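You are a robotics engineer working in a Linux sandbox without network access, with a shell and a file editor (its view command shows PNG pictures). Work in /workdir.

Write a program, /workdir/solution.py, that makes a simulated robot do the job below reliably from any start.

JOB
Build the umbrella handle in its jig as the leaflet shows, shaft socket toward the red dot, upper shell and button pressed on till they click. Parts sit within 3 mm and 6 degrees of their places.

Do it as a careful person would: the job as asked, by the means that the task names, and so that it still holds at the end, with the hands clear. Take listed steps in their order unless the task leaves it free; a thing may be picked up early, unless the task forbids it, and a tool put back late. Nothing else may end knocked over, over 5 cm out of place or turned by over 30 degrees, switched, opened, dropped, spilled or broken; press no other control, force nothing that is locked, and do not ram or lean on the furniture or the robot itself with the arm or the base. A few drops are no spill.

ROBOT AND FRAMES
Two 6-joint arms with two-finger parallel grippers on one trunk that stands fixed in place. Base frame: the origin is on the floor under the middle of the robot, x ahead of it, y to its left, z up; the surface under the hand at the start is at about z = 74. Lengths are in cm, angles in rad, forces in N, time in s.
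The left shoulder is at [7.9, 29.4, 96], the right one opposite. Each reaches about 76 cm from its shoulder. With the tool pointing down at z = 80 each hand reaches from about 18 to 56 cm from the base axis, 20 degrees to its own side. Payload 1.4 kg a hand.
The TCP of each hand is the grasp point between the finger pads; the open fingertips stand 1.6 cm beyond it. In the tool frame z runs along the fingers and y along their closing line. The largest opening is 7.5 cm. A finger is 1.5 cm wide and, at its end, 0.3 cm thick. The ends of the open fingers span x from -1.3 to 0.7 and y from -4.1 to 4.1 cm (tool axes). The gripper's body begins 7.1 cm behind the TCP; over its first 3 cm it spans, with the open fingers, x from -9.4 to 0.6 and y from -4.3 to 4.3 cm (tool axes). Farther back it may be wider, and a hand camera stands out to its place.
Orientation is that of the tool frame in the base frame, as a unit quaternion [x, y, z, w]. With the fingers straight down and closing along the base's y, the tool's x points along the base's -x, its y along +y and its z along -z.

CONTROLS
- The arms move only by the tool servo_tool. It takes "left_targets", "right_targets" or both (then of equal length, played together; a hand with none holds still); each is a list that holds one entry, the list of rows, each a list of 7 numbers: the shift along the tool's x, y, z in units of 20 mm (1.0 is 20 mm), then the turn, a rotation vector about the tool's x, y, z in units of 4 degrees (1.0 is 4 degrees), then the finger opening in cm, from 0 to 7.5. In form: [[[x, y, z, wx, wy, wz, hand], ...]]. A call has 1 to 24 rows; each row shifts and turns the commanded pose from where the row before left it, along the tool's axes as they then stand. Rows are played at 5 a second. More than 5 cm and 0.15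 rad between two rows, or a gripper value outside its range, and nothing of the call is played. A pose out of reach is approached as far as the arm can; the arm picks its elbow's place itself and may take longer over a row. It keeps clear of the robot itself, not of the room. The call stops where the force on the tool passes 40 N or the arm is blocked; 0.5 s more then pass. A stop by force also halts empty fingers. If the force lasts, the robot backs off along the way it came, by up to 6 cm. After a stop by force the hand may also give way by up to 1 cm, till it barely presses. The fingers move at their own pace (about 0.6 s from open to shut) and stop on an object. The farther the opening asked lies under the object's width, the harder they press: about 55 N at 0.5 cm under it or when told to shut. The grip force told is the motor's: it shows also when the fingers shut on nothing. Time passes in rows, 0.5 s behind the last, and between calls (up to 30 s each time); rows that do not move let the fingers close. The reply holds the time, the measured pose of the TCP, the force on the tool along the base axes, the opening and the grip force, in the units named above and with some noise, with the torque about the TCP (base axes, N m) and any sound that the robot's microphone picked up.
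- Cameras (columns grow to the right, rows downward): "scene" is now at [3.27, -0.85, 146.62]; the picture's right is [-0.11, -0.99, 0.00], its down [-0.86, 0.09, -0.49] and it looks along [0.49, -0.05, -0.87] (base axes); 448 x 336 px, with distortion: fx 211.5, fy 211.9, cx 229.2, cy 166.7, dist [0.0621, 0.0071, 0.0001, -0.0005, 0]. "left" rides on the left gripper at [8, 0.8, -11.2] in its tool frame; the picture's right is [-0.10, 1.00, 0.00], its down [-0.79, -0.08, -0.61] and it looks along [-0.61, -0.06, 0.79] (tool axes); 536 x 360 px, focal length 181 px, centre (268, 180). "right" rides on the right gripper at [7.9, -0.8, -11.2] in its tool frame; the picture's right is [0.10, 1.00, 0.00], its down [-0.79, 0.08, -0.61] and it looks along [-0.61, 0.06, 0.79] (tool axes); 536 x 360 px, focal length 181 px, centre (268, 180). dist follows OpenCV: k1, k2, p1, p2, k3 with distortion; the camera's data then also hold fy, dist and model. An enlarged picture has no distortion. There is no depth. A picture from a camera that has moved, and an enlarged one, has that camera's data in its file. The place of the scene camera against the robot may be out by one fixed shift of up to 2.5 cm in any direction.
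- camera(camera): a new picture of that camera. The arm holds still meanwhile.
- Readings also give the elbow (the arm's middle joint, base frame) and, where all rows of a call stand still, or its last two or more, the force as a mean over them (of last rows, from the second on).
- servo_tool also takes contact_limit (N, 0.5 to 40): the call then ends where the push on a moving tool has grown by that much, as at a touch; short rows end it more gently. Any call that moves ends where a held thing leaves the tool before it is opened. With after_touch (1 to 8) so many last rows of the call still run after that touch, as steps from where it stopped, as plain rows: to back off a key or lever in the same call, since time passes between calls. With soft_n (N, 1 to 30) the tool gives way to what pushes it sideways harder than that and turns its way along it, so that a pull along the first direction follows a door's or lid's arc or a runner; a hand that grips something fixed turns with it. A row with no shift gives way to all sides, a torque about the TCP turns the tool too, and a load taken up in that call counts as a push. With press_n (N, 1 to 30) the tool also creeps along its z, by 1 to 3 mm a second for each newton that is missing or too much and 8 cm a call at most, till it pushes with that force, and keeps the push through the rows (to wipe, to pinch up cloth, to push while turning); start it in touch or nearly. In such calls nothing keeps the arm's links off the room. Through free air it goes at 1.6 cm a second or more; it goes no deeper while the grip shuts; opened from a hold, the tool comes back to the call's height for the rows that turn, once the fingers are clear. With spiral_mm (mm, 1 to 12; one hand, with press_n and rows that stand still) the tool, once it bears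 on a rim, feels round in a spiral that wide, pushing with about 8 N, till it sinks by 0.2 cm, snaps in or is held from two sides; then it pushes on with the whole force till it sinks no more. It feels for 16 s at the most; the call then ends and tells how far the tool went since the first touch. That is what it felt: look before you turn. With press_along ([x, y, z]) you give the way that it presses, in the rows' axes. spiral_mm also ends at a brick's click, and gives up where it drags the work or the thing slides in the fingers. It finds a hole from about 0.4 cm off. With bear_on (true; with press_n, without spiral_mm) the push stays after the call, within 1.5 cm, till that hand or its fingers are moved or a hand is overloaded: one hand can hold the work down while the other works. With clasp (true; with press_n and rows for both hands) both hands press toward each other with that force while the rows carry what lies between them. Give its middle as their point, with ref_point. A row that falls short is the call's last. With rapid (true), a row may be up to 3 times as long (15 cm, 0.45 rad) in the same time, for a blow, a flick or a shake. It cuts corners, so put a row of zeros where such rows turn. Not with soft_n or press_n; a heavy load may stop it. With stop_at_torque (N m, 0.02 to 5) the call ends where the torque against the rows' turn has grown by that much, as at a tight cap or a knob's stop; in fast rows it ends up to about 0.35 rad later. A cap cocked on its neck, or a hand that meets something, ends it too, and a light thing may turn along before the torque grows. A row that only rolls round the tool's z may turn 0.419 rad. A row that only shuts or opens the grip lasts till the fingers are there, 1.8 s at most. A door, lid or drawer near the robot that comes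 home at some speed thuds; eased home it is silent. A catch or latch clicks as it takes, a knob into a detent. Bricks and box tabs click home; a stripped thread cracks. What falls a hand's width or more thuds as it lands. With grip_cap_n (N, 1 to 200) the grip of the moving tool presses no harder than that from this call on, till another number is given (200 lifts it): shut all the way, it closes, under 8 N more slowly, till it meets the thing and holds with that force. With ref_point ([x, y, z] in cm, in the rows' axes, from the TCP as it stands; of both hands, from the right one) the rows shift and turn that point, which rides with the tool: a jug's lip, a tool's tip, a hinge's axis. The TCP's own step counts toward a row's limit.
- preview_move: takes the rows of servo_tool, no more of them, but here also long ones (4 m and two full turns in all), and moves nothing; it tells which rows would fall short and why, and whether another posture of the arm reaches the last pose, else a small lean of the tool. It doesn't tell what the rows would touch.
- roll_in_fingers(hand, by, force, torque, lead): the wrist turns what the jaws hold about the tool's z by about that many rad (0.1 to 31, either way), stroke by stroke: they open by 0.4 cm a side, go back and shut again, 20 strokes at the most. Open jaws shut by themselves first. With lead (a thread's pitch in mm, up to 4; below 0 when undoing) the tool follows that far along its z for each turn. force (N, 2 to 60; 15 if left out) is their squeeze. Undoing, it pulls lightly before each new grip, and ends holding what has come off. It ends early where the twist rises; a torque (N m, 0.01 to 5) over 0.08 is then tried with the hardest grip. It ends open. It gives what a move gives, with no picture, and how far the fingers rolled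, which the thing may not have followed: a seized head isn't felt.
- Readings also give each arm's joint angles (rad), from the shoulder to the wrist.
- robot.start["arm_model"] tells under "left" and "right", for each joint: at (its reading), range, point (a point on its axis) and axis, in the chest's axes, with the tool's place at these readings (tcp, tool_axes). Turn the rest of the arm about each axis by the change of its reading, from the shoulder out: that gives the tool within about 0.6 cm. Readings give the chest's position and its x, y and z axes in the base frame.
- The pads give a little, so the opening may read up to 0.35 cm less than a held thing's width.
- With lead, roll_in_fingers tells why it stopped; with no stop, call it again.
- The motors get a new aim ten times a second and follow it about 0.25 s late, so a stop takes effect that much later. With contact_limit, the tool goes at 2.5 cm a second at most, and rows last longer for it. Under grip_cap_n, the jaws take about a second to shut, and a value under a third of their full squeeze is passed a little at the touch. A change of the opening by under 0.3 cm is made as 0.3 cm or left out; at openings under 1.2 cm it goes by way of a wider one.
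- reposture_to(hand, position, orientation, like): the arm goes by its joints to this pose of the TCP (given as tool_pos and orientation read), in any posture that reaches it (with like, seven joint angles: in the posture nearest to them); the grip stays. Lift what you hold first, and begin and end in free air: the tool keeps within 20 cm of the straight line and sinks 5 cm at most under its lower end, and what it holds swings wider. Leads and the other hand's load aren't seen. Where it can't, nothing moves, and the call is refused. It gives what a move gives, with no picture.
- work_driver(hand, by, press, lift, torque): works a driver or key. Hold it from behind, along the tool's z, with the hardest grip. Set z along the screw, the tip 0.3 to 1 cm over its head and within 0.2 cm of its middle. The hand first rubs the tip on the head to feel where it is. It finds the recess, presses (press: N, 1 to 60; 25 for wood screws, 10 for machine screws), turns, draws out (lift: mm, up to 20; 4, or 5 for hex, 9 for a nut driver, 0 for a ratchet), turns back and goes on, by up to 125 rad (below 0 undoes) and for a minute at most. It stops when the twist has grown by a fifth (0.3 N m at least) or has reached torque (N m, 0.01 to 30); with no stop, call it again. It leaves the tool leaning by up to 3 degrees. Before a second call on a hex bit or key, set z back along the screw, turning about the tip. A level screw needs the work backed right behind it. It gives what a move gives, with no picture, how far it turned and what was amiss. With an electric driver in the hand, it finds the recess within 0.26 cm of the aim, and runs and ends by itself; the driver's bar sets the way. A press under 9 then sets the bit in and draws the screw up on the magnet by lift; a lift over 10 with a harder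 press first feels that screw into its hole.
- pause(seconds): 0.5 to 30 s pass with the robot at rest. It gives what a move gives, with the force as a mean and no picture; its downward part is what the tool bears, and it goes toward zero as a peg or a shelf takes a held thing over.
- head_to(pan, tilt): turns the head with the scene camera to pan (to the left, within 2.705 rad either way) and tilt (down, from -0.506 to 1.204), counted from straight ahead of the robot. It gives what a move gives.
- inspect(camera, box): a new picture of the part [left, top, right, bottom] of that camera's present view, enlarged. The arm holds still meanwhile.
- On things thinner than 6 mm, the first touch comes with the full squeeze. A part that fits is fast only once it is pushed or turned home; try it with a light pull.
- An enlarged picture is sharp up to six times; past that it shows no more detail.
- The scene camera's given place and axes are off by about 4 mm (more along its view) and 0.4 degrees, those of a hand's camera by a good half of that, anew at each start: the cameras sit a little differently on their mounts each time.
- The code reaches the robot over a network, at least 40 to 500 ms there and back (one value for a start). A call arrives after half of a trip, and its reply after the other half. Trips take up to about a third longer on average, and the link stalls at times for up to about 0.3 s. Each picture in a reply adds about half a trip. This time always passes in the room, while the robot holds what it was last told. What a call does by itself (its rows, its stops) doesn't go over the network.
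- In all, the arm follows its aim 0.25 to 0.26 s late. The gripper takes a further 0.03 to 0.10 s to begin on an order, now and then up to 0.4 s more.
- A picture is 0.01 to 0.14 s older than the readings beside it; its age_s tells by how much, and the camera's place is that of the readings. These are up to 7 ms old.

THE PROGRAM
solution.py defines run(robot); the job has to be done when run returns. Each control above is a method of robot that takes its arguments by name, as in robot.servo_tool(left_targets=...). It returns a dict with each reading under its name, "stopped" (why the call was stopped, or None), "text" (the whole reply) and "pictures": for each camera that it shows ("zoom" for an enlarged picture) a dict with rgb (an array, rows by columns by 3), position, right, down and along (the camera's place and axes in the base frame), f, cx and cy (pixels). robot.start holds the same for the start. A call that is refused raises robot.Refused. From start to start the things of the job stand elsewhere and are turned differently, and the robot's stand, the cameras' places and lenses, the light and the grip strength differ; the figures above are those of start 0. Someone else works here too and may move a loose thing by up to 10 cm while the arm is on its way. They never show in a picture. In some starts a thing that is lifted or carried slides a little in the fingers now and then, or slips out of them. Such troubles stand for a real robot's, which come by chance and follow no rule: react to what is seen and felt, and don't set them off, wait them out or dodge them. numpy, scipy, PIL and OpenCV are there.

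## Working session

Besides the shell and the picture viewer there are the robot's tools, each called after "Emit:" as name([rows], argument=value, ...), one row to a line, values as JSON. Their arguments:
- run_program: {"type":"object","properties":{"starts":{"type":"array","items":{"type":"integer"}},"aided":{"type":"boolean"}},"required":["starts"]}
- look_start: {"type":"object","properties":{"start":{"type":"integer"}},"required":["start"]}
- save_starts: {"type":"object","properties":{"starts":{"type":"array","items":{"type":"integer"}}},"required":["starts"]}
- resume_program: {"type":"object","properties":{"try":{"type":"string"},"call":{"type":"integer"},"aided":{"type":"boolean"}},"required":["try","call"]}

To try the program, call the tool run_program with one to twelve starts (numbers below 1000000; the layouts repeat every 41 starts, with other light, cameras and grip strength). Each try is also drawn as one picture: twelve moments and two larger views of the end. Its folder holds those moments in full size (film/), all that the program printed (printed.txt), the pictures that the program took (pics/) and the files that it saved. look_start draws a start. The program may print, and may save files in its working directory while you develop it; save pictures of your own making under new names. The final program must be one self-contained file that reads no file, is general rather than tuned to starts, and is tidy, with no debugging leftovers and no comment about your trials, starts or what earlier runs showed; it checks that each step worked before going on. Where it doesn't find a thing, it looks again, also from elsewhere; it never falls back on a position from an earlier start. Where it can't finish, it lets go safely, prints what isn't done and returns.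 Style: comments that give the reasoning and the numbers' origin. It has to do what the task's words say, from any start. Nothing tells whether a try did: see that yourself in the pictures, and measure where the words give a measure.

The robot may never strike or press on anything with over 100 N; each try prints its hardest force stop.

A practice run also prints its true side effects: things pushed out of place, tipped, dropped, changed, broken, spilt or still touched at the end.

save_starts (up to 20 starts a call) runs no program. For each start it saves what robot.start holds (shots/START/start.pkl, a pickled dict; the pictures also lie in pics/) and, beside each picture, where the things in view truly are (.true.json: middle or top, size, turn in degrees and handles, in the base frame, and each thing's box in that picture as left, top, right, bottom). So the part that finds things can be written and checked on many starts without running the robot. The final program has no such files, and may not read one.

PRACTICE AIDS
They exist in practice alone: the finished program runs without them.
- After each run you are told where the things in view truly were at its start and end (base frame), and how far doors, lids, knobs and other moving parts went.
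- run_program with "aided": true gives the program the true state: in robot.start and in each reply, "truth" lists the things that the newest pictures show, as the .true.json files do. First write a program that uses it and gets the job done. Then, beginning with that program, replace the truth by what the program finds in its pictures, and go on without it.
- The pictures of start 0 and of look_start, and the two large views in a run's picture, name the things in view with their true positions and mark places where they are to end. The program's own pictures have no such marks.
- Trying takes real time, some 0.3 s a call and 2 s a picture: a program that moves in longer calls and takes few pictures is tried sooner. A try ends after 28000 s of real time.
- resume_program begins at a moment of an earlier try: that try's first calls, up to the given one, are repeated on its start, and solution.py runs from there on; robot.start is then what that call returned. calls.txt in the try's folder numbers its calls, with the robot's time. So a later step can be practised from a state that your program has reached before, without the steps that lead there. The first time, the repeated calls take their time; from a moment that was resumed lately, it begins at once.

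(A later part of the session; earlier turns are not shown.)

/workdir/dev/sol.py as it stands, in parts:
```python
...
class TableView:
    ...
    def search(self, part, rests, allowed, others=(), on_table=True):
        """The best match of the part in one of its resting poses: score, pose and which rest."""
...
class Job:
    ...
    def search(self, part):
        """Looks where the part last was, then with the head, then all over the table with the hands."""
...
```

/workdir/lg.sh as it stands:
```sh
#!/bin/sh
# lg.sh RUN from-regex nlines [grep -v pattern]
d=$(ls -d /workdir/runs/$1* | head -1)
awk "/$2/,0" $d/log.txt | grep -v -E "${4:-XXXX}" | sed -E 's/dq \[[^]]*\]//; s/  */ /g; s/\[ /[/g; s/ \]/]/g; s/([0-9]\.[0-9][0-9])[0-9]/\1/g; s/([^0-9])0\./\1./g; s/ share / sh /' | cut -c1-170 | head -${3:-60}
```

```bash
cd /workdir && python - <<'E'
import glob,re,numpy as np,collections
d=collections.defaultdict(list)
for f in sorted(glob.glob('runs/02[6789]_*/log.txt')):
    for l in open(f):
        m=re.search(r'^\[ *(\d+).*misfit (.*?) ([\d.]+) \[(.*?)\] \[(.*?)\]',l)
        if m and float(m[3])<3:
            t=np.array(m[4].split(),float); r=np.array(m[5].split(),float)
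            from scipy.spatial.transform import Rotation as R
            tilt=np.degrees(np.arccos(R.from_rotvec(np.radians(r)).as_matrix()[2,2]))
            d[m[2]].append((abs(t[0]),abs(t[1]),t[2],tilt,float(m[3]),f[5:16],m[1]))
for k,v in d.items():
    a=np.array([x[:5] for x in v]); print(k,len(v),'p50',np.percentile(a,50,0).round(2),'p90',np.percentile(a,90,0).round(2))
    for x in sorted(v,key=lambda x:-x[4])[:5]: print('      ',np.round(x[:5],2),x[5:])
E
```

```text
lower shell 81 p50 [0.05 0.03 0.02 0.32 0.24] p90 [0.09 0.05 0.05 0.61 0.37]
       [0.22 0.03 0.11 0.9  0.81] ('029_start25', '234')
       [0.14 0.05 0.02 0.8  0.67] ('029_start32', '88')
       [0.18 0.01 0.1  0.99 0.66] ('029_start25', '99')
       [0.1  0.04 0.   1.33 0.52] ('028_start7/', '129')
       [0.1  0.05 0.01 0.58 0.47] ('028_start12', '100')
shaft socket 48 p50 [0.04 0.03 0.03 0.41 0.24] p90 [0.07 0.05 0.07 0.81 0.35]
       [0.09 0.05 0.01 0.73 0.45] ('028_start10', '139')
       [0.02 0.   0.11 1.   0.38] ('029_start32', '137')
       [0.08 0.   0.03 0.58 0.37] ('027_start0/', '436')
       [0.06 0.05 0.02 0.9  0.36] ('028_start11', '150')
       [0.05 0.08 0.05 0.1  0.36] ('028_start12', '143')
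strap eye 48 p50 [0.03 0.03 0.03 0.59 0.27] p90 [0.08 0.06 0.1  1.16 0.43]
       [ 0.08  0.1  -0.07  2.7   0.58] ('029_start25', '193')
       [0.05 0.03 0.16 1.13 0.55] ('028_start12', '363')
       [0.1  0.01 0.04 1.3  0.45] ('029_start38', '446')
       [ 0.05  0.1  -0.06  0.28  0.44] ('027_start4/', '265')
       [0.1  0.01 0.02 0.32 0.43] ('028_start9/', '416')
lock block 54 p50 [0.02 0.02 0.06 1.26 0.36] p90 [0.17 0.12 0.14 2.71 1.09]
       [ 0.19  0.16 -0.39  2.12  1.29] ('026_start0/', '347')
       [ 0.21  0.13 -0.38  1.08  1.28] ('026_start0/', '305')
       [ 0.19  0.15 -0.36  3.41  1.2 ] ('026_start0/', '342')
       [ 0.21  0.11 -0.32  3.86  1.14] ('026_start0/', '300')
       [ 0.18  0.13 -0.33  1.14  1.1 ] ('026_start0/', '309')
spring 24 p50 [0.04 0.03 0.   1.59 0.4 ] p90 [0.1  0.09 0.12 2.65 0.54]
       [0.06 0.11 0.16 3.61 0.73] ('027_start8/', '388')
       [ 0.13  0.02 -0.15  1.85  0.58] ('029_start38', '336')
       [0.03 0.09 0.06 2.7  0.54] ('028_start11', '280')
       [0.1  0.07 0.1  2.65 0.53] ('027_start0/', '376')
       [0.06 0.01 0.16 2.36 0.52] ('028_start7/', '447')
catch 42 p50 [0.03 0.02 0.05 0.78 0.24] p90 [0.05 0.04 0.1  1.02 0.41]
       [0.04 0.02 0.02 0.9  0.69] ('029_start20', '509')
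       [0.01 0.06 0.01 0.54 0.55] ('029_start20', '497')
       [0.08 0.02 0.14 0.89 0.47] ('029_start28', '562')
       [0.   0.03 0.12 0.41 0.41] ('028_start12', '367')
       [0.09 0.02 0.04 1.27 0.41] ('029_start28', '550')
upper shell 20 p50 [0.03 0.02 0.03 0.44 0.18] p90 [0.07 0.05 0.06 0.93 0.4 ]
       [0.15 0.03 0.04 1.   0.69] ('029_start20', '635')
       [ 0.09  0.03 -0.19  1.44  0.63] ('028_start7/', '595')
       [0.05 0.07 0.06 0.73 0.37] ('028_start12', '431')
       [ 0.02  0.05 -0.1   0.6   0.34] ('028_start17', '547')
       [0.03 0.05 0.02 0.92 0.3 ] ('028_start11', '443')
button 25 p50 [0.02 0.03 0.16 1.22 0.53] p90 [0.05 0.07 0.24 1.69 0.81]
       [0.03 0.06 0.3  1.99 1.02] ('029_start28', '668')
       [0.02 0.07 0.25 0.29 0.82] ('028_start10', '538')
       [0.   0.06 0.24 1.22 0.81] ('029_start37', '618')
       [0.   0.06 0.24 1.22 0.81] ('029_start37', '618')
       [0.03 0.04 0.24 0.32 0.79] ('026_start6/', '499')
```

```bash
cd /workdir && ./lg.sh 029_start20 '^. 327 ' 200 'watch rel|crept' | cut -c1-150 | head -30; echo ....; ./lg.sh 029_start20 '^. 574 ' 200 'watch rel|crept' | cut -c1-150 | head -12;  echo ....; ./lg.sh 029_start37 '^. 104 ' 200 'watch rel|crept' | cut -c1-150 | head -42
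```

```text
[327 724.5] gl l [42.22 -3.85 77.23] r-a [-.07 .15 -.19] F None gap 1.11 
[328 726.9] gl l [42.16 -3.78 78.57] r-a [-.14 .25 -.38] F [-.36, .41, -.87] gap 1.11 
[329 726.9] #180 left lock block ok sup .88 col .52 sh .57 chi 4.4 d 16 off [-.02 .08 .1] [2.5 -.3 .8] 
[329 726.9] >> place lock block left
[329 726.9] >> travel left [51.2 8.7 80.5]
[331 737.6] servo_tool left {} STOP stopped in row 6 (left hand): the held thing left the tool; the commanded pose is now the measured one ['stopped i
[331 737.6] << TROUBLE in travel the left arm was stopped: stopped in row 6 (left hand): the held thing left the tool; the commanded pose is now the m
[331 737.6] << TROUBLE in place the left arm was stopped: stopped in row 6 (left hand): the held thing left the tool; the commanded pose is now the me
[331 737.6] >> recover lock block
[332 739.6] gl l [41.27 4.3 81.23] r-a [-.11 -.02 .] F None gap .5 
[333 742.4] gl l [41.29 4.31 83.2] r-a [-.1 .01 -.55] F [-.63, .74, -.37] gap .3 
[333 742.4] >> set_down lock block left
[333 742.4] >> travel left [43.4 5.6 78.7]
[335 750.0] #181 left lock block BAD sup .06 col .11 sh .45 chi .4 d 16 off [.00 -.02 .00] [1.5 .7 -3.] 
[336 753.8] gl l [43.39 5.39 78.06] r-a [-. -.22 .39] F [.06, -.22, .97] gap .3 
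[337 755.6] gl l [43.34 5.5 77.78] r-a [-.05 -.23 .32] F [.59, -.73, .4] gap .3 
[338 757.5] gl l [43.43 5.55 77.53] r-a [.01 -.24 .29] F [.31, -.11, .89] gap .3 
[339 759.3] gl l [43.26 5.63 77.25] r-a [-.14 -.19 .22] F [.67, -.31, .54] gap .3 
[340 761.1] gl l [43.42 5.68 77.1] r-a [-.06 -.12 .06] F [-1.06, .93, .31] gap .3 
[341 762.9] gl l [43.34 5.63 77.] r-a [-.12 -.12 .18] F [-1.41, .97, .7] gap .3 
[342 764.7] gl l [43.4 5.63 76.81] r-a [-.09 -.1 .21] F [-.38, -.04, .75] gap .3 
[343 766.5] gl l [43.39 5.62 76.57] r-a [-.1 -.1 .24] F [-1.6, 1.0, .5] gap .3 
[343 766.5] << lower .0
[343 766.5] >> let_go left
[344 768.6] grip 1.7 gap 1.7 moved [-.05 -.05 -.01]
[345 769.9] gl l [43.34 5.48 76.75] r-a [-.17 .01 -.22] F None gap 1.7 
[346 772.8] gl l [43.32 5.58 79.41] r-a [-.2 .12 -.55] F [-.44, .72, -.97] gap 1.7 
[347 772.8] #182 left lock block BAD sup .06 col .11 sh 1.00 chi 7.8 d 18 off [-.08 -1.03 .30] [-.3 .4 -4.1] 
[347 772.8] >> search lock block
[347 772.8] >> scan lock block
....
[574 1305.6] #308 left upper shell ok sup .97 col .61 sh .88 chi .9 d 15 off [-.05 .01 .06] [.6 .2 .2] 
[574 1305.6] >> place upper shell left
[574 1305.6] >> travel left [53.3 7.6 80.9]
[575 1309.8] servo_tool left {} STOP stopped in row 8 (left hand): the held thing left the tool; the commanded pose is now the measured one ['stopped 
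[575 1309.8] << TROUBLE in travel the left arm was stopped: stopped in row 8 (left hand): the held thing left the tool; the commanded pose is now the 
[575 1309.8] << TROUBLE in place the left arm was stopped: stopped in row 8 (left hand): the held thing left the tool; the commanded pose is now the m
[575 1309.8] >> recover upper shell
[575 1309.8] >> search upper shell
[575 1309.8] >> scan upper shell
[575 1309.8] >> travel left [41.8 .7 87.2]
[578 1321.4] grip 7.5 gap 7.47 moved [.01 .09 .14]
[579 1321.4] >> find left upper shell
....
[104 217.6] #039 right shaft socket ok sup .89 col .75 sh 1.00 chi .1 d 14 off [-.00 -.00 -.01] [. . -.] 
[105 220.0] gl r [74.13 -7.88 77.39] r-a [.1 .16 .55] F [-1.73, -.27, .73] gap .0 
[106 220.0] #040 right shaft socket ok sup .79 col .71 sh 1.00 chi .3 d 14 off [.02 -.00 -.] [. -. -.] 
[107 222.7] gl r [74.04 -8.01 76.98] r-a [.01 .04 .36] F [-3.19, -.75, 1.16] gap .0 
[108 222.7] #041 right shaft socket ok sup .79 col .67 sh 1.00 chi .3 d 14 off [.03 -.03 .00] [-. -. -.] 
[109 225.2] gl r [74.14 -7.88 76.82] r-a [.03 .09 .42] F [-3.49, -.81, 1.08] gap .0 
[110 226.8] gl r [74.14 -7.96 76.72] r-a [.1 .05 .53] F [-2.77, -.81, 1.34] gap .0 
[111 228.4] gl r [74.2 -7.92 76.69] r-a [.22 .08 .81] F [-3.6, -.96, 1.74] gap .0 
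[112 230.3] gl r [74.26 -7.89 76.65] r-a [.36 .13 1.07] F [-.42, .11, 1.11] gap .0 
[113 231.8] gl r [74.3 -7.87 76.65] r-a [.53 .18 1.34] F [1.95, .68, .89] gap .0 
[113 231.8] << lower .0
[115 239.3] gl r [67.82 -10.05 76.81] r-a [.84 .33 1.71] F [1.73, .8, .63] gap .0 
[116 240.8] gl r [67.93 -10.01 77.03] r-a [-.08 -.02 -.18] F None gap .0 
[117 243.6] gl r [67.96 -9.92 79.85] r-a [-.05 .08 -.31] F [3.1, .82, -1.74] gap .0 
[118 246.2] grip 4.0 gap 4.03 moved [.01 .03 .02]
[119 246.2] #042 right shaft socket ok sup .91 col .82 sh 1.00 chi .9 d 14 off [-.02 .57 .09] [.1 -. -8.2] 
[119 246.2] >> plan shaft socket
[119 246.2] >> pick shaft socket right w3.4 grip pitch 45 cost 1.8
[119 246.2] >> travel right [66.9 -10.8 80.5]
[122 257.5] grip 4.8 gap 4.84 moved [-.1 .08 -.08]
[123 257.5] #043 right shaft socket ok sup .91 col .92 sh 1.00 chi 9.9 d 16 off [.71 .96 .12] [.7 -.3 -.6] 
[123 257.5] >> is_reversed right shaft socket
[124 257.5] way shaft socket .96
[124 257.5] way shaft socket .77
[124 257.5] << is_reversed False
[125 261.8] gl r [67.65 -10.11 78.59] r-a [-.12 .15 -.02] F [-5.67, -1.23, .2] gap 4.84 
[126 261.8] #044 right shaft socket BAD sup .54 col .67 sh 1.00 chi 9.3 d 15 off [.49 -.09 .20] [.2 -.2 -.3] 
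[127 261.8] #045 right shaft socket ok sup .90 col .91 sh 1.00 chi 7.2 d 15 off [.50 .53 .00] [-.5 .1 -.] 
[128 265.4] servo_tool right {} STOP stopped in row 5 (right hand): the force on the tool passed its limit at 40 N (the readings are from after the st
[128 265.4] << TROUBLE in pick the right arm was stopped: stopped in row 5 (right hand): the force on the tool passed its limit at 40 N (the readings 
[128 265.4] >> recover shaft socket
[129 266.6] servo_tool right {} ['stops so far: 1, the hardest at 40 N'] pos [69.11, -10.24, 79.41] F [-4.5, -1.4, .7] gap 4.84 .0
[129 266.6] gl r [67.74 -10.05 78.18] r-a [.58 -.05 2.] F None gap 4.84 
[130 268.8] servo_tool right {} STOP stopped in row 6 (right hand): the force on the tool passed its limit at 40 N (the readings are from after the st
[130 268.8] << TROUBLE in recover the right arm was stopped: stopped in row 6 (right hand): the force on the tool passed its limit at 40 N (the readin
[130 268.8] >> recover shaft socket
[131 270.2] servo_tool right {} ['stops so far: 2, the hardest at 40 N'] pos [68.18, -10.53, 79.84] F [.6, .4, .4] gap 4.84 .1
[131 270.2] gl r [66.81 -10.35 78.69] r-a [.72 .06 1.84] F None gap 4.84 
[132 272.9] servo_tool right {} ['stops so far: 2, the hardest at 40 N'] pos [66.73, -10.77, 80.0] F [-13.22, -2.46, -.41] gap 4.84 .1
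[132 272.9] gl r [65.32 -10.62 78.96] r-a [-.73 -.18 -.5] F [-13.22, -2.46, -.41] gap 4.84 
[132 272.9] >> plan shaft socket
[132 272.9] >> pick shaft socket right w3.4 LOOSE pitch 49 cost 5.5
```

```bash
cd /workdir; ls; wc -l src/*.py; cat build.sh mk.sh; df -h /workdir | tail -1; free -m
```

```text
bak
build.sh
dev
lg.sh
log.txt
mk.sh
mont.py
ov
pics
runs
shots
sm.sh
solution.py
src
start0
tmp
     8 src/00_header.py
    69 src/10_geometry.py
   150 src/20_shapes.py
   118 src/30_parts.py
    79 src/35_steps.py
   354 src/40_vision.py
    93 src/50_belief.py
   264 src/60_arms.py
   426 src/70_room.py
   224 src/75_plans.py
   495 src/80_job.py
  2280 total
#!/bin/sh
cd /workdir; python - <<'P'
import glob
s='\n'.join(open(f).read().rstrip('\n')+'\n\n' for f in sorted(glob.glob('src/*.py'))).rstrip('\n')+'\n'
compile(s,'solution','exec'); open('dev/sol.py','w').write(s); print(len(s.splitlines()),'lines')
P
#!/bin/sh
# dev build: solution.py = program + hooks + optional extra
cd /workdir; ./build.sh && cat dev/sol.py dev/hooks.py $1 > solution.py && python -c "import solution"
/dev/vda        252G   23G   59G  28% /
               total        used        free      shared  buff/cache   available
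Mem:            3984         363        3496          13         374        3621
Swap:              0           0           0
```

```bash
cd /workdir; cat src/00_header.py src/10_geometry.py src/35_steps.py
```

```text
"""Assembles the umbrella handle in its jig."""

import itertools

import cv2
import numpy as np
from scipy.spatial.transform import Rotation

# ----------------------------------------------------------------------------
# Poses (4 x 4 matrices; cm and rad)
# ----------------------------------------------------------------------------

def unit(v):
    return v / np.maximum(np.linalg.norm(v, axis=-1, keepdims=True), 1e-12)


def skew(v):
    return np.array([[0, -v[2], v[1]], [v[2], 0, -v[0]], [-v[1], v[0], 0.0]])


def rot(vector):
    return cv2.Rodrigues(np.asarray(vector, float))[0]


def rot_vector(matrix):
    return Rotation.from_matrix(matrix).as_rotvec()


def pose(matrix=None, place=(0, 0, 0)):
    out = np.eye(4)
    out[:3, 3] = place
    if matrix is not None:
        out[:3, :3] = matrix
    return out


def shift(x=0.0, y=0.0, z=0.0):
    return pose(None, (x, y, z))


def turn(x=0.0, y=0.0, z=0.0):
    return pose(rot((x, y, z)))


def inverse(t):
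    return pose(t[:3, :3].T, -t[:3, :3].T @ t[:3, 3])


def apply(t, points):
    return np.asarray(points) @ t[:3, :3].T + t[:3, 3]


def nudge(six):
    """The small motion [shift, rotation vector] as a pose."""
    return pose(rot(six[3:]), six[:3])


def between(a, b):
    """The motion from pose a to pose b in a's axes: a @ nudge(result) == b."""
    d = inverse(a) @ b
    return np.r_[d[:3, 3], rot_vector(d[:3, :3])]


def adjoint(t):
    """Carries a small motion from the axes of t into those that t is given in."""
    r = t[:3, :3]
    return np.block([[r, skew(t[:3, 3]) @ r], [np.zeros((3, 3)), r]])


def yaw_of(t):
    return np.arctan2(t[1, 0] - t[0, 1], t[0, 0] + t[1, 1])


def tilt_of(t):
    return np.arccos(np.clip(t[2, 2], -1, 1))


class Grip:
    """A way to take a part: the jaws close round (x, 0), across it or end to end.

    tips is the fingertips' height over the part's foot. lift is how far over
    its seat the part is let go, so that the fingers stay clear of the shell.
    """

    def __init__(self, x, width, tips, lift, end_to_end=False):
        self.x, self.width, self.tips, self.lift = x, width, tips, lift
        self.yaw = np.pi / 2 * end_to_end

    def hand(self, yaw, pitch):
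        """The hand's pose in the part's frame; pitch leans the hand toward its camera."""
        lean = turn(y=-pitch) @ np.diag([-1, 1, -1, 1.0])
        pad = apply(lean, PAD)
        lowest = pad[:, 2].min()
        middle = pad[pad[:, 2] < lowest + 0.5, 0].mean()
        return shift(self.x) @ turn(z=self.yaw + yaw) @ shift(-middle, 0, self.tips - lowest) @ lean


# Points on the end of a pad in tool axes: 1.05 cm wide at the tip, the back at 45 degrees.
PAD = np.array([(x, 0, z) for z in np.arange(1.6, 0, -0.05) for x in np.arange(0.6, z - 2.06, -0.05)])


class Step:
    """One step of the leaflet: part goes onto base at seat.

    entry is the height over the seat at which it first may touch something;
    with one_rim, there is no other height at which it can get stuck. A part
    that clicks is first pressed on while held, with up to that many newtons.
    """

    def __init__(self, part, base, seat, entry, grips, one_rim=False, clicks=0):
        self.part, self.base, self.seat = part, base, shift(*seat)
        self.entry, self.grips, self.one_rim, self.clicks = entry, grips, one_rim, clicks


STEPS = [
    Step(LOWER, JIG, (0, 0, 0), 0.75, [Grip(0, 3.8, 0.4, 0)]),
    Step(SOCKET, LOWER, (3.75, 0, 0.38), 0.75, [Grip(0, 3.4, 1.0, 0.05, True), Grip(0.26, 2, 1.05, 0.25)]),
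    Step(EYE, LOWER, (-5.03, 0, 0.38), 1.0, [Grip(-0.8, 1.8, 0.3, 0)]),
    Step(BLOCK, LOWER, (-2.46, 0, 0.38), 0.75, [Grip(0, 1.8, 0.9, 0.3), Grip(0, 1.2, 0.9, 0.3, True)]),
    Step(SPRING, LOWER, (-0.3, 0, 0.38), 2.0, [Grip(0, 1.05, 0.25, 1.25)], one_rim=True),
    Step(CATCH, LOWER, (0.2, 0, 1.28), 1.1, [Grip(-0.5, 1.4, 0.35, 0.25)], one_rim=True),
    Step(UPPER, LOWER, (0, 0, 1.33), 0.7, [Grip(0, 3.8, 0.4, 0)], clicks=24),
    Step(BUTTON, UPPER, (-0.3, 0, 1.58), 0.42, [Grip(0, 1.8, 0.6, 0.1)], clicks=14)]


def diameters(centre, width, frame=np.eye(4), count=8):
    """The pinches across something round, whose axis is the frame's z."""
    return [(centre, frame[:3, :3] @ (np.cos(a), np.sin(a), 0), width) for a in np.arange(count) * np.pi / count]


# Where else a part can be pinched to fetch or right it: middle, closing line and width.
X, Y, Z = np.eye(3)
PINCHES = {
    LOWER: [((x, 0, 0.85), Y, 3.8) for x in (-3, -1.5, 0, 1.5, 3)] + diameters((-0.3, 0, 2.15), 0.6),
    SOCKET: [((x, 0, 1), line, 2) for x in (-1.5, 0.26) for line in (Y, Z)] + [((0, 0, 1), X, 3.4)]
            + diameters((1.2, 0, 1), 1.4, ALONG_X, 6),
    EYE: [((1.17, 0, 0.7), Y, 1.8), ((0, 0, 0.7), X, 3.15)] + diameters((-0.68, 0, 0.7), 1.8),
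    BLOCK: [((0, 0, z), line, width) for z in (0.85, 1.2) for line, width in ((X, 1.2), (Y, 1.8))],
    SPRING: diameters((0, 0, 0.6), 1.05, count=16),
    CATCH: [((-0.5, 0, 0.7), Y, 1.4), ((0, 0, 0.7), X, 2.6)],
    UPPER: [((x, 0, 0.8), Y, 3.8) for x in (-3, -1.5, 0, 1.5, 3)] + diameters((-0.3, 0, 1.95), 2.42),
    BUTTON: diameters((0, 0, 0.75), 1.8, count=16)}


def resting(part, x=0.0, y=0.0):
    """The part rolled about x or y by so many quarter turns, lying with its middle over the origin."""
    rolled = turn(x * np.pi / 2, y * np.pi / 2)
    return shift(*-apply(rolled, part.middle)[:2], -apply(rolled, part.corners)[:, 2].min()) @ rolled


# How else than upright a part may come to rest after a fall, as far as it looks different then.
TUMBLED = {part: [resting(part, *turns) for turns in ways] for part, ways in {
    LOWER: [(1, 0)], SOCKET: [(0, -1)], EYE: [(1, 0)], BLOCK: [(0, 1), (1, 0)], SPRING: [(1, 0)],
    CATCH: [(1, 0)], UPPER: [(1, 0), (2, 0)], BUTTON: [(1, 0)], JIG: []}.items()}
# These are the same upside down.
REVERSIBLE = (SOCKET, EYE, BLOCK, SPRING, CATCH)
```

```bash
cd /workdir; cat src/60_arms.py
```

```text
# ----------------------------------------------------------------------------
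# Arms
# ----------------------------------------------------------------------------

class Trouble(Exception):
    """A step did not go as planned, and is worth another try."""


class Lost(Exception):
    """The job cannot go on."""


def nearest_rotation(matrix):
    return Rotation.from_matrix(matrix).as_matrix()


def camera_pose(picture):
    axes = np.c_[picture['right'], picture['down'], picture['along']]
    return pose(nearest_rotation(axes), picture['position'])


def raised(poses, height):
    return shift(z=height) @ poses


class Chain:
    """An arm's six joints after the robot's own model; works on many postures at once."""

    ELBOW, ROLL = 2, 5

    def __init__(self, model, chest):
        self.real = [i for i, axis in enumerate(model['axis']) if any(axis)]
        self.at = np.array(model['at'])[self.real]
        self.low, self.high = np.array(model['range'])[self.real].T
        # The elbow is straight at 0.24 rad; near there the arm loses its hold on distance.
        self.low[self.ELBOW] = 0.45
        self.points = apply(chest, np.array(model['point'])[self.real])
        self.axes = unit(np.array(model['axis'])[self.real]) @ chest[:3, :3].T
        self.home = chest @ pose(nearest_rotation(np.transpose(model['tool_axes'])), model['tcp'])
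        self.foot = self.points[0, :2]

    def forward(self, joints):
        """The tool's poses, and a point on each joint's axis and that axis."""
        moved = np.tile(np.eye(4), (len(joints), 1, 1))
        points, axes = [], []
        for point, axis, angles in zip(self.points, self.axes, (joints - self.at).T):
            points.append(moved[:, :3, :3] @ point + moved[:, :3, 3])
            axes.append(moved[:, :3, :3] @ axis)
            cross, angles = skew(axis), angles[:, None, None]
            step = np.tile(np.eye(4), (len(joints), 1, 1))
            step[:, :3, :3] += np.sin(angles) * cross + (1 - np.cos(angles)) * (cross @ cross)
            step[:, :3, 3] = point - step[:, :3, :3] @ point
            moved = moved @ step
        return moved @ self.home, np.stack(points, 1), np.stack(axes, 1)

    def slopes(self, joints):
        """The tool's poses, and their motion in tool axes for a turn of each joint."""
        tools, points, axes = self.forward(joints)
        shifts = np.cross(axes, tools[:, None, :3, 3] - points)
        motion = np.concatenate([shifts @ tools[:, :3, :3], axes @ tools[:, :3, :3]], 2)
        return tools, motion.transpose(0, 2, 1)

    def solve(self, goals, joints=None):
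        """Joint angles for these tool poses, and whether each is reached."""
        if joints is None:
            # From a middle posture with the tool down, turned and rolled toward the goal.
            away = goals[:, :2, 3] - self.foot
            bearing = np.arctan2(away[:, 1], away[:, 0])
            joints = np.tile([0, 0.5, 1.5, 1.0, np.pi / 2, 0], (len(goals), 1))
            joints[:, 0] = -bearing
            rest = np.linalg.inv(self.forward(joints)[0]) @ goals
            joints[:, self.ROLL] = -np.arctan2(rest[:, 1, 0] - rest[:, 0, 1], rest[:, 0, 0] + rest[:, 1, 1])
        joints = np.clip(np.broadcast_to(joints, (len(goals), 6)), self.low, self.high)
        # A radian counts as 20 cm, about the hand's length.
        scale = np.array([1, 1, 1, 20, 20, 20.0])
        for _ in range(25):
            tools, motion = self.slopes(joints)
            rest = np.linalg.inv(tools) @ goals
            miss = np.c_[rest[:, :3, 3], rot_vector(rest[:, :3, :3])] * scale
            if np.abs(miss).max() < 1e-3:
                break
            across = motion.transpose(0, 2, 1) * scale
            step = np.linalg.solve(across @ across.transpose(0, 2, 1) + 0.1 * np.eye(6),
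                                   across @ miss[..., None])[..., 0]
            step /= np.maximum(1, np.abs(step).max(1, keepdims=True) / 0.4)
            joints = np.clip(joints + step, self.low, self.high)
        return joints, np.abs(miss).max(1) < 0.02

    def strain(self, joints):
        """A cost that grows near the joints' ends and with a straight elbow."""
        spare = np.minimum(joints - self.low, self.high - joints)
        return (np.sum(np.maximum(0, 1 - spare / 0.2) ** 2, 1) * 4
                + np.maximum(0, 1.1 - joints[:, self.ELBOW]) ** 2 * 6)

    def loads(self, joints):
        """Each joint's torque in N m from the weight beyond it, with guessed masses."""
        tools, points, axes = (each[0] for each in self.forward(joints[None]))
        masses = [(points[1:3].mean(0), 1.4), (points[2:4].mean(0), 1.0), (points[4], 0.45),
                  (points[5], 0.4), (apply(tools, (-4, 0, -10)), 0.6)]
        return np.array([sum(axes[i] @ np.cross(place - points[i], (0, 0, -0.098 * mass))
                             for place, mass in masses[max(i - 1, 0):]) for i in range(6)])


class Arm:
    """One arm: where its hand truly is, as a frame of the belief, and how to move it.

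    The joints stand off their readings by a fixed offset, by a give under
    weight and by a rest that changes with the posture.
    """

    OFFSET, GIVE, REST = 0.03, 0.003, 0.004
    # N m for each rad that a motor trails its aim, as the force readings tell.
    STIFFNESS = np.array([80, 80, 80, 12, 12, 12])
    OPEN = 7.5

    def __init__(self, robot, belief, side):
        self.robot, self.belief, self.side = robot, belief, side
        start = robot.start
        chest = pose(nearest_rotation(np.transpose(start['chest axes'])), start['chest position'])
        self.chain = Chain(start['arm_model'][side], chest)
        self.errors = np.zeros(18)
        self.slot = belief.enrol(self, np.repeat([self.OFFSET, self.GIVE, self.REST], 6))
        self.joints = np.array(start[side + '_joint angles'])[self.chain.real]
        self.read(start)
        self.aim, self.opening = self.reading, self.OPEN
        mount = inverse(self.reading) @ camera_pose(start['pictures'][side])
        self.camera = Camera(self, mount, np.repeat([0.25, 0.003], 3), side, start)
        self.calibrated, self.held, self.hold, self.snaps = False, None, None, 0

    def note(self, reading):
        self.reading, self.joints = reading, self.chain.solve(reading[None], self.joints)[0][0]

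    def read(self, reply):
        matrix = Rotation.from_quat(reply[self.side + '_orientation']).as_matrix()
        self.gap, before = reply[self.side + '_finger_gap'], self.joints
        self.note(pose(matrix, reply[self.side + '_tool_pos']))
        # Even the least move takes up the gears' play anew.
        keep = 0.95 * np.exp(-np.linalg.norm(self.joints - before))
        self.errors[12:] *= keep
        rest = slice(self.slot.start + 12, self.slot.stop)
        self.belief.loosen(rest, np.full(6, self.REST * np.sqrt(1 - keep ** 2)), keep)

    def bend(self, joints):
        """The motion from read to true hand at these joint readings, and its slope."""
        by_error = np.hstack([np.eye(6), np.diag(self.chain.loads(joints)), np.eye(6)])
        tools, motion = self.chain.slopes(np.array([joints, joints + by_error @ self.errors]))
        return tools[1] @ inverse(tools[0]), motion[1] @ by_error

    def locate(self):
        bend, by_error = self.bend(self.joints)
        slope = np.zeros((6, len(self.belief.covariance)))
        slope[:, self.slot] = by_error
        return bend @ self.reading, slope

    @property
    def pose(self):
        return self.bend(self.joints)[0] @ self.reading

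    def correct(self, step):
        self.errors += step

    def offsets(self):
        """How far the joints stand off their readings now; good to 2 mm for other postures."""
        return self.errors[:6] + self.errors[6:12] * self.chain.loads(self.joints) + self.errors[12:]

    def solve(self, goals, near=None):
        """Joint readings that put the hand truly at these poses, and whether each is reached."""
        off = self.offsets()
        joints, reached = self.chain.solve(goals, None if near is None else near + off)
        joints = joints - off
        return joints, reached & np.all((joints > self.chain.low) & (joints < self.chain.high), 1)

    def as_read(self, goal, near=None):
        """What the readings will say when the hand is truly at goal."""
        joints = self.joints if near is None else near
        for _ in range(2):
            reading = inverse(self.bend(joints)[0]) @ goal
            joints = self.chain.solve(reading[None], joints)[0][0]
        return reading

    def play(self, aims, openings=None, **options):
        """Aims at these poses in turn, one a row; returns the last reply."""
        rows = []
        for aim, self.opening in zip(aims, openings or [self.opening] * len(aims)):
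            whole = between(self.aim, aim)
            # A row may shift by 5 cm and turn by 0.15 rad at the most.
            for left in range(int(max(np.linalg.norm(whole[:3]) / 4.5, np.linalg.norm(whole[3:]) / 0.14)), -1, -1):
                step = between(self.aim, aim) / (left + 1)
                self.aim = self.aim @ nudge(step)
                rows.append(np.r_[step[:3] / 2, np.degrees(step[3:]) / 4, self.opening].tolist())
        for first in range(0, len(rows), 24):
            reply = self.robot.servo_tool(**{self.side + '_targets': [rows[first:first + 24]]}, **options)
            self.read(reply)
            self.snaps += 'snap' in reply['text']
            short = 'out of reach' in reply['text']
            if reply['stopped'] or short:
                # The robot has chosen its own aim, close to where the hand is.
                self.aim = self.reading
            if reply['stopped']:
                raise Trouble(f"the {self.side} arm was stopped: {reply['stopped']}")
            if short and (first + 24 < len(rows) or np.linalg.norm((aims[-1] - self.aim)[:3, 3]) > 1.5):
                raise Trouble(f'the {self.side} arm fell short')
        return reply

    def glide(self, aim, pace=0.8, rest=3):
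        """Aims along a straight line at up to pace cm a row, then rests; the joints need a second."""
        step = between(self.aim, aim)
        count = int(np.ceil(max(np.linalg.norm(step[:3]), 20 * np.linalg.norm(step[3:]), 1e-3) / pace))
        aims = [self.aim @ nudge(step * (row + 1) / count) for row in range(count)]
        return self.play(aims + [aim] * rest)

    def move(self, goal, **options):
        return self.glide(self.as_read(goal), **options)

    def rise(self, height):
        """Takes off any push and lifts the hand straight."""
        # The shoulder starts late, which would draw the hand 2 mm inward.
        outward = unit(self.reading[:2, 3] - self.chain.foot)
        self.glide(shift(*0.2 * outward, 0.4) @ self.reading, rest=0)
        self.glide(raised(self.aim, height), pace=0.6)

    def bearing_down(self, joints, push):
        """The aim with which the fingertips push straight down from this posture, with push N.

        An aim straight below them would also push sideways, up to as hard.
        """
        tool, points, axes = (each[0] for each in self.chain.forward(joints[None]))
        torques = np.sum(axes * np.cross(apply(tool, (0, 0, 1.4)) - points, (0, 0, -0.01 * push)), 1)
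        aimed = np.clip(joints + torques / self.STIFFNESS, self.chain.low + 0.03, self.chain.high - 0.03)
        return self.chain.forward(aimed[None])[0][0]

    def grip(self, opening, **options):
        """Changes the opening gently. The aim goes to where the hand is, so that it stays there."""
        steps = np.linspace(min(self.gap, self.OPEN), opening, 2 + int(abs(opening - self.gap) / 1.5))
        openings = [*steps[1:], opening, opening, opening]
        return self.play([raised(self.reading, 0.15)] * len(openings), openings, **options)

    def fingers(self):
        """Both fingers as (shape, pose in the hand)."""
        return [(shape, shift(y=side * self.gap / 2)) for side, shape in FINGERS.items()]


class Camera(Frame):
    """A camera as a frame of the belief; table is the bare table's colour as it sees it."""

    def __init__(self, arm_or_head, mount, spread, name, start):
        super().__init__(arm_or_head.belief, arm_or_head, mount, spread)
        lens, self.mount = start['pictures'][name], mount
        self.name, self.f, self.centre = name, lens['f'], np.array([lens['cx'], lens['cy']])
        self.size = np.array(lens['rgb'].shape[1::-1])
        self.table = commonest_colour(lens['rgb'][::4, ::4])

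    def box(self, points, margin):
        """The least box that shows these points with a margin in cm, at most six times enlarged."""
        seen = apply(inverse(self.pose), points)
        if seen[:, 2].min() < 1:
            return None
        pixels = self.f * seen[:, :2] / seen[:, 2:] + self.centre
        middle = (pixels.min(0) + pixels.max(0)) / 2
        span = np.ptp(pixels, axis=0) + 2 * margin * self.f / seen[:, 2].mean()
        size = self.size * np.clip((span / self.size).max(), 1 / 5.9, 1)
        corner = np.clip(middle - size / 2, 0, self.size - size)
        return [int(value) for value in (*corner, *(corner + size))]
```

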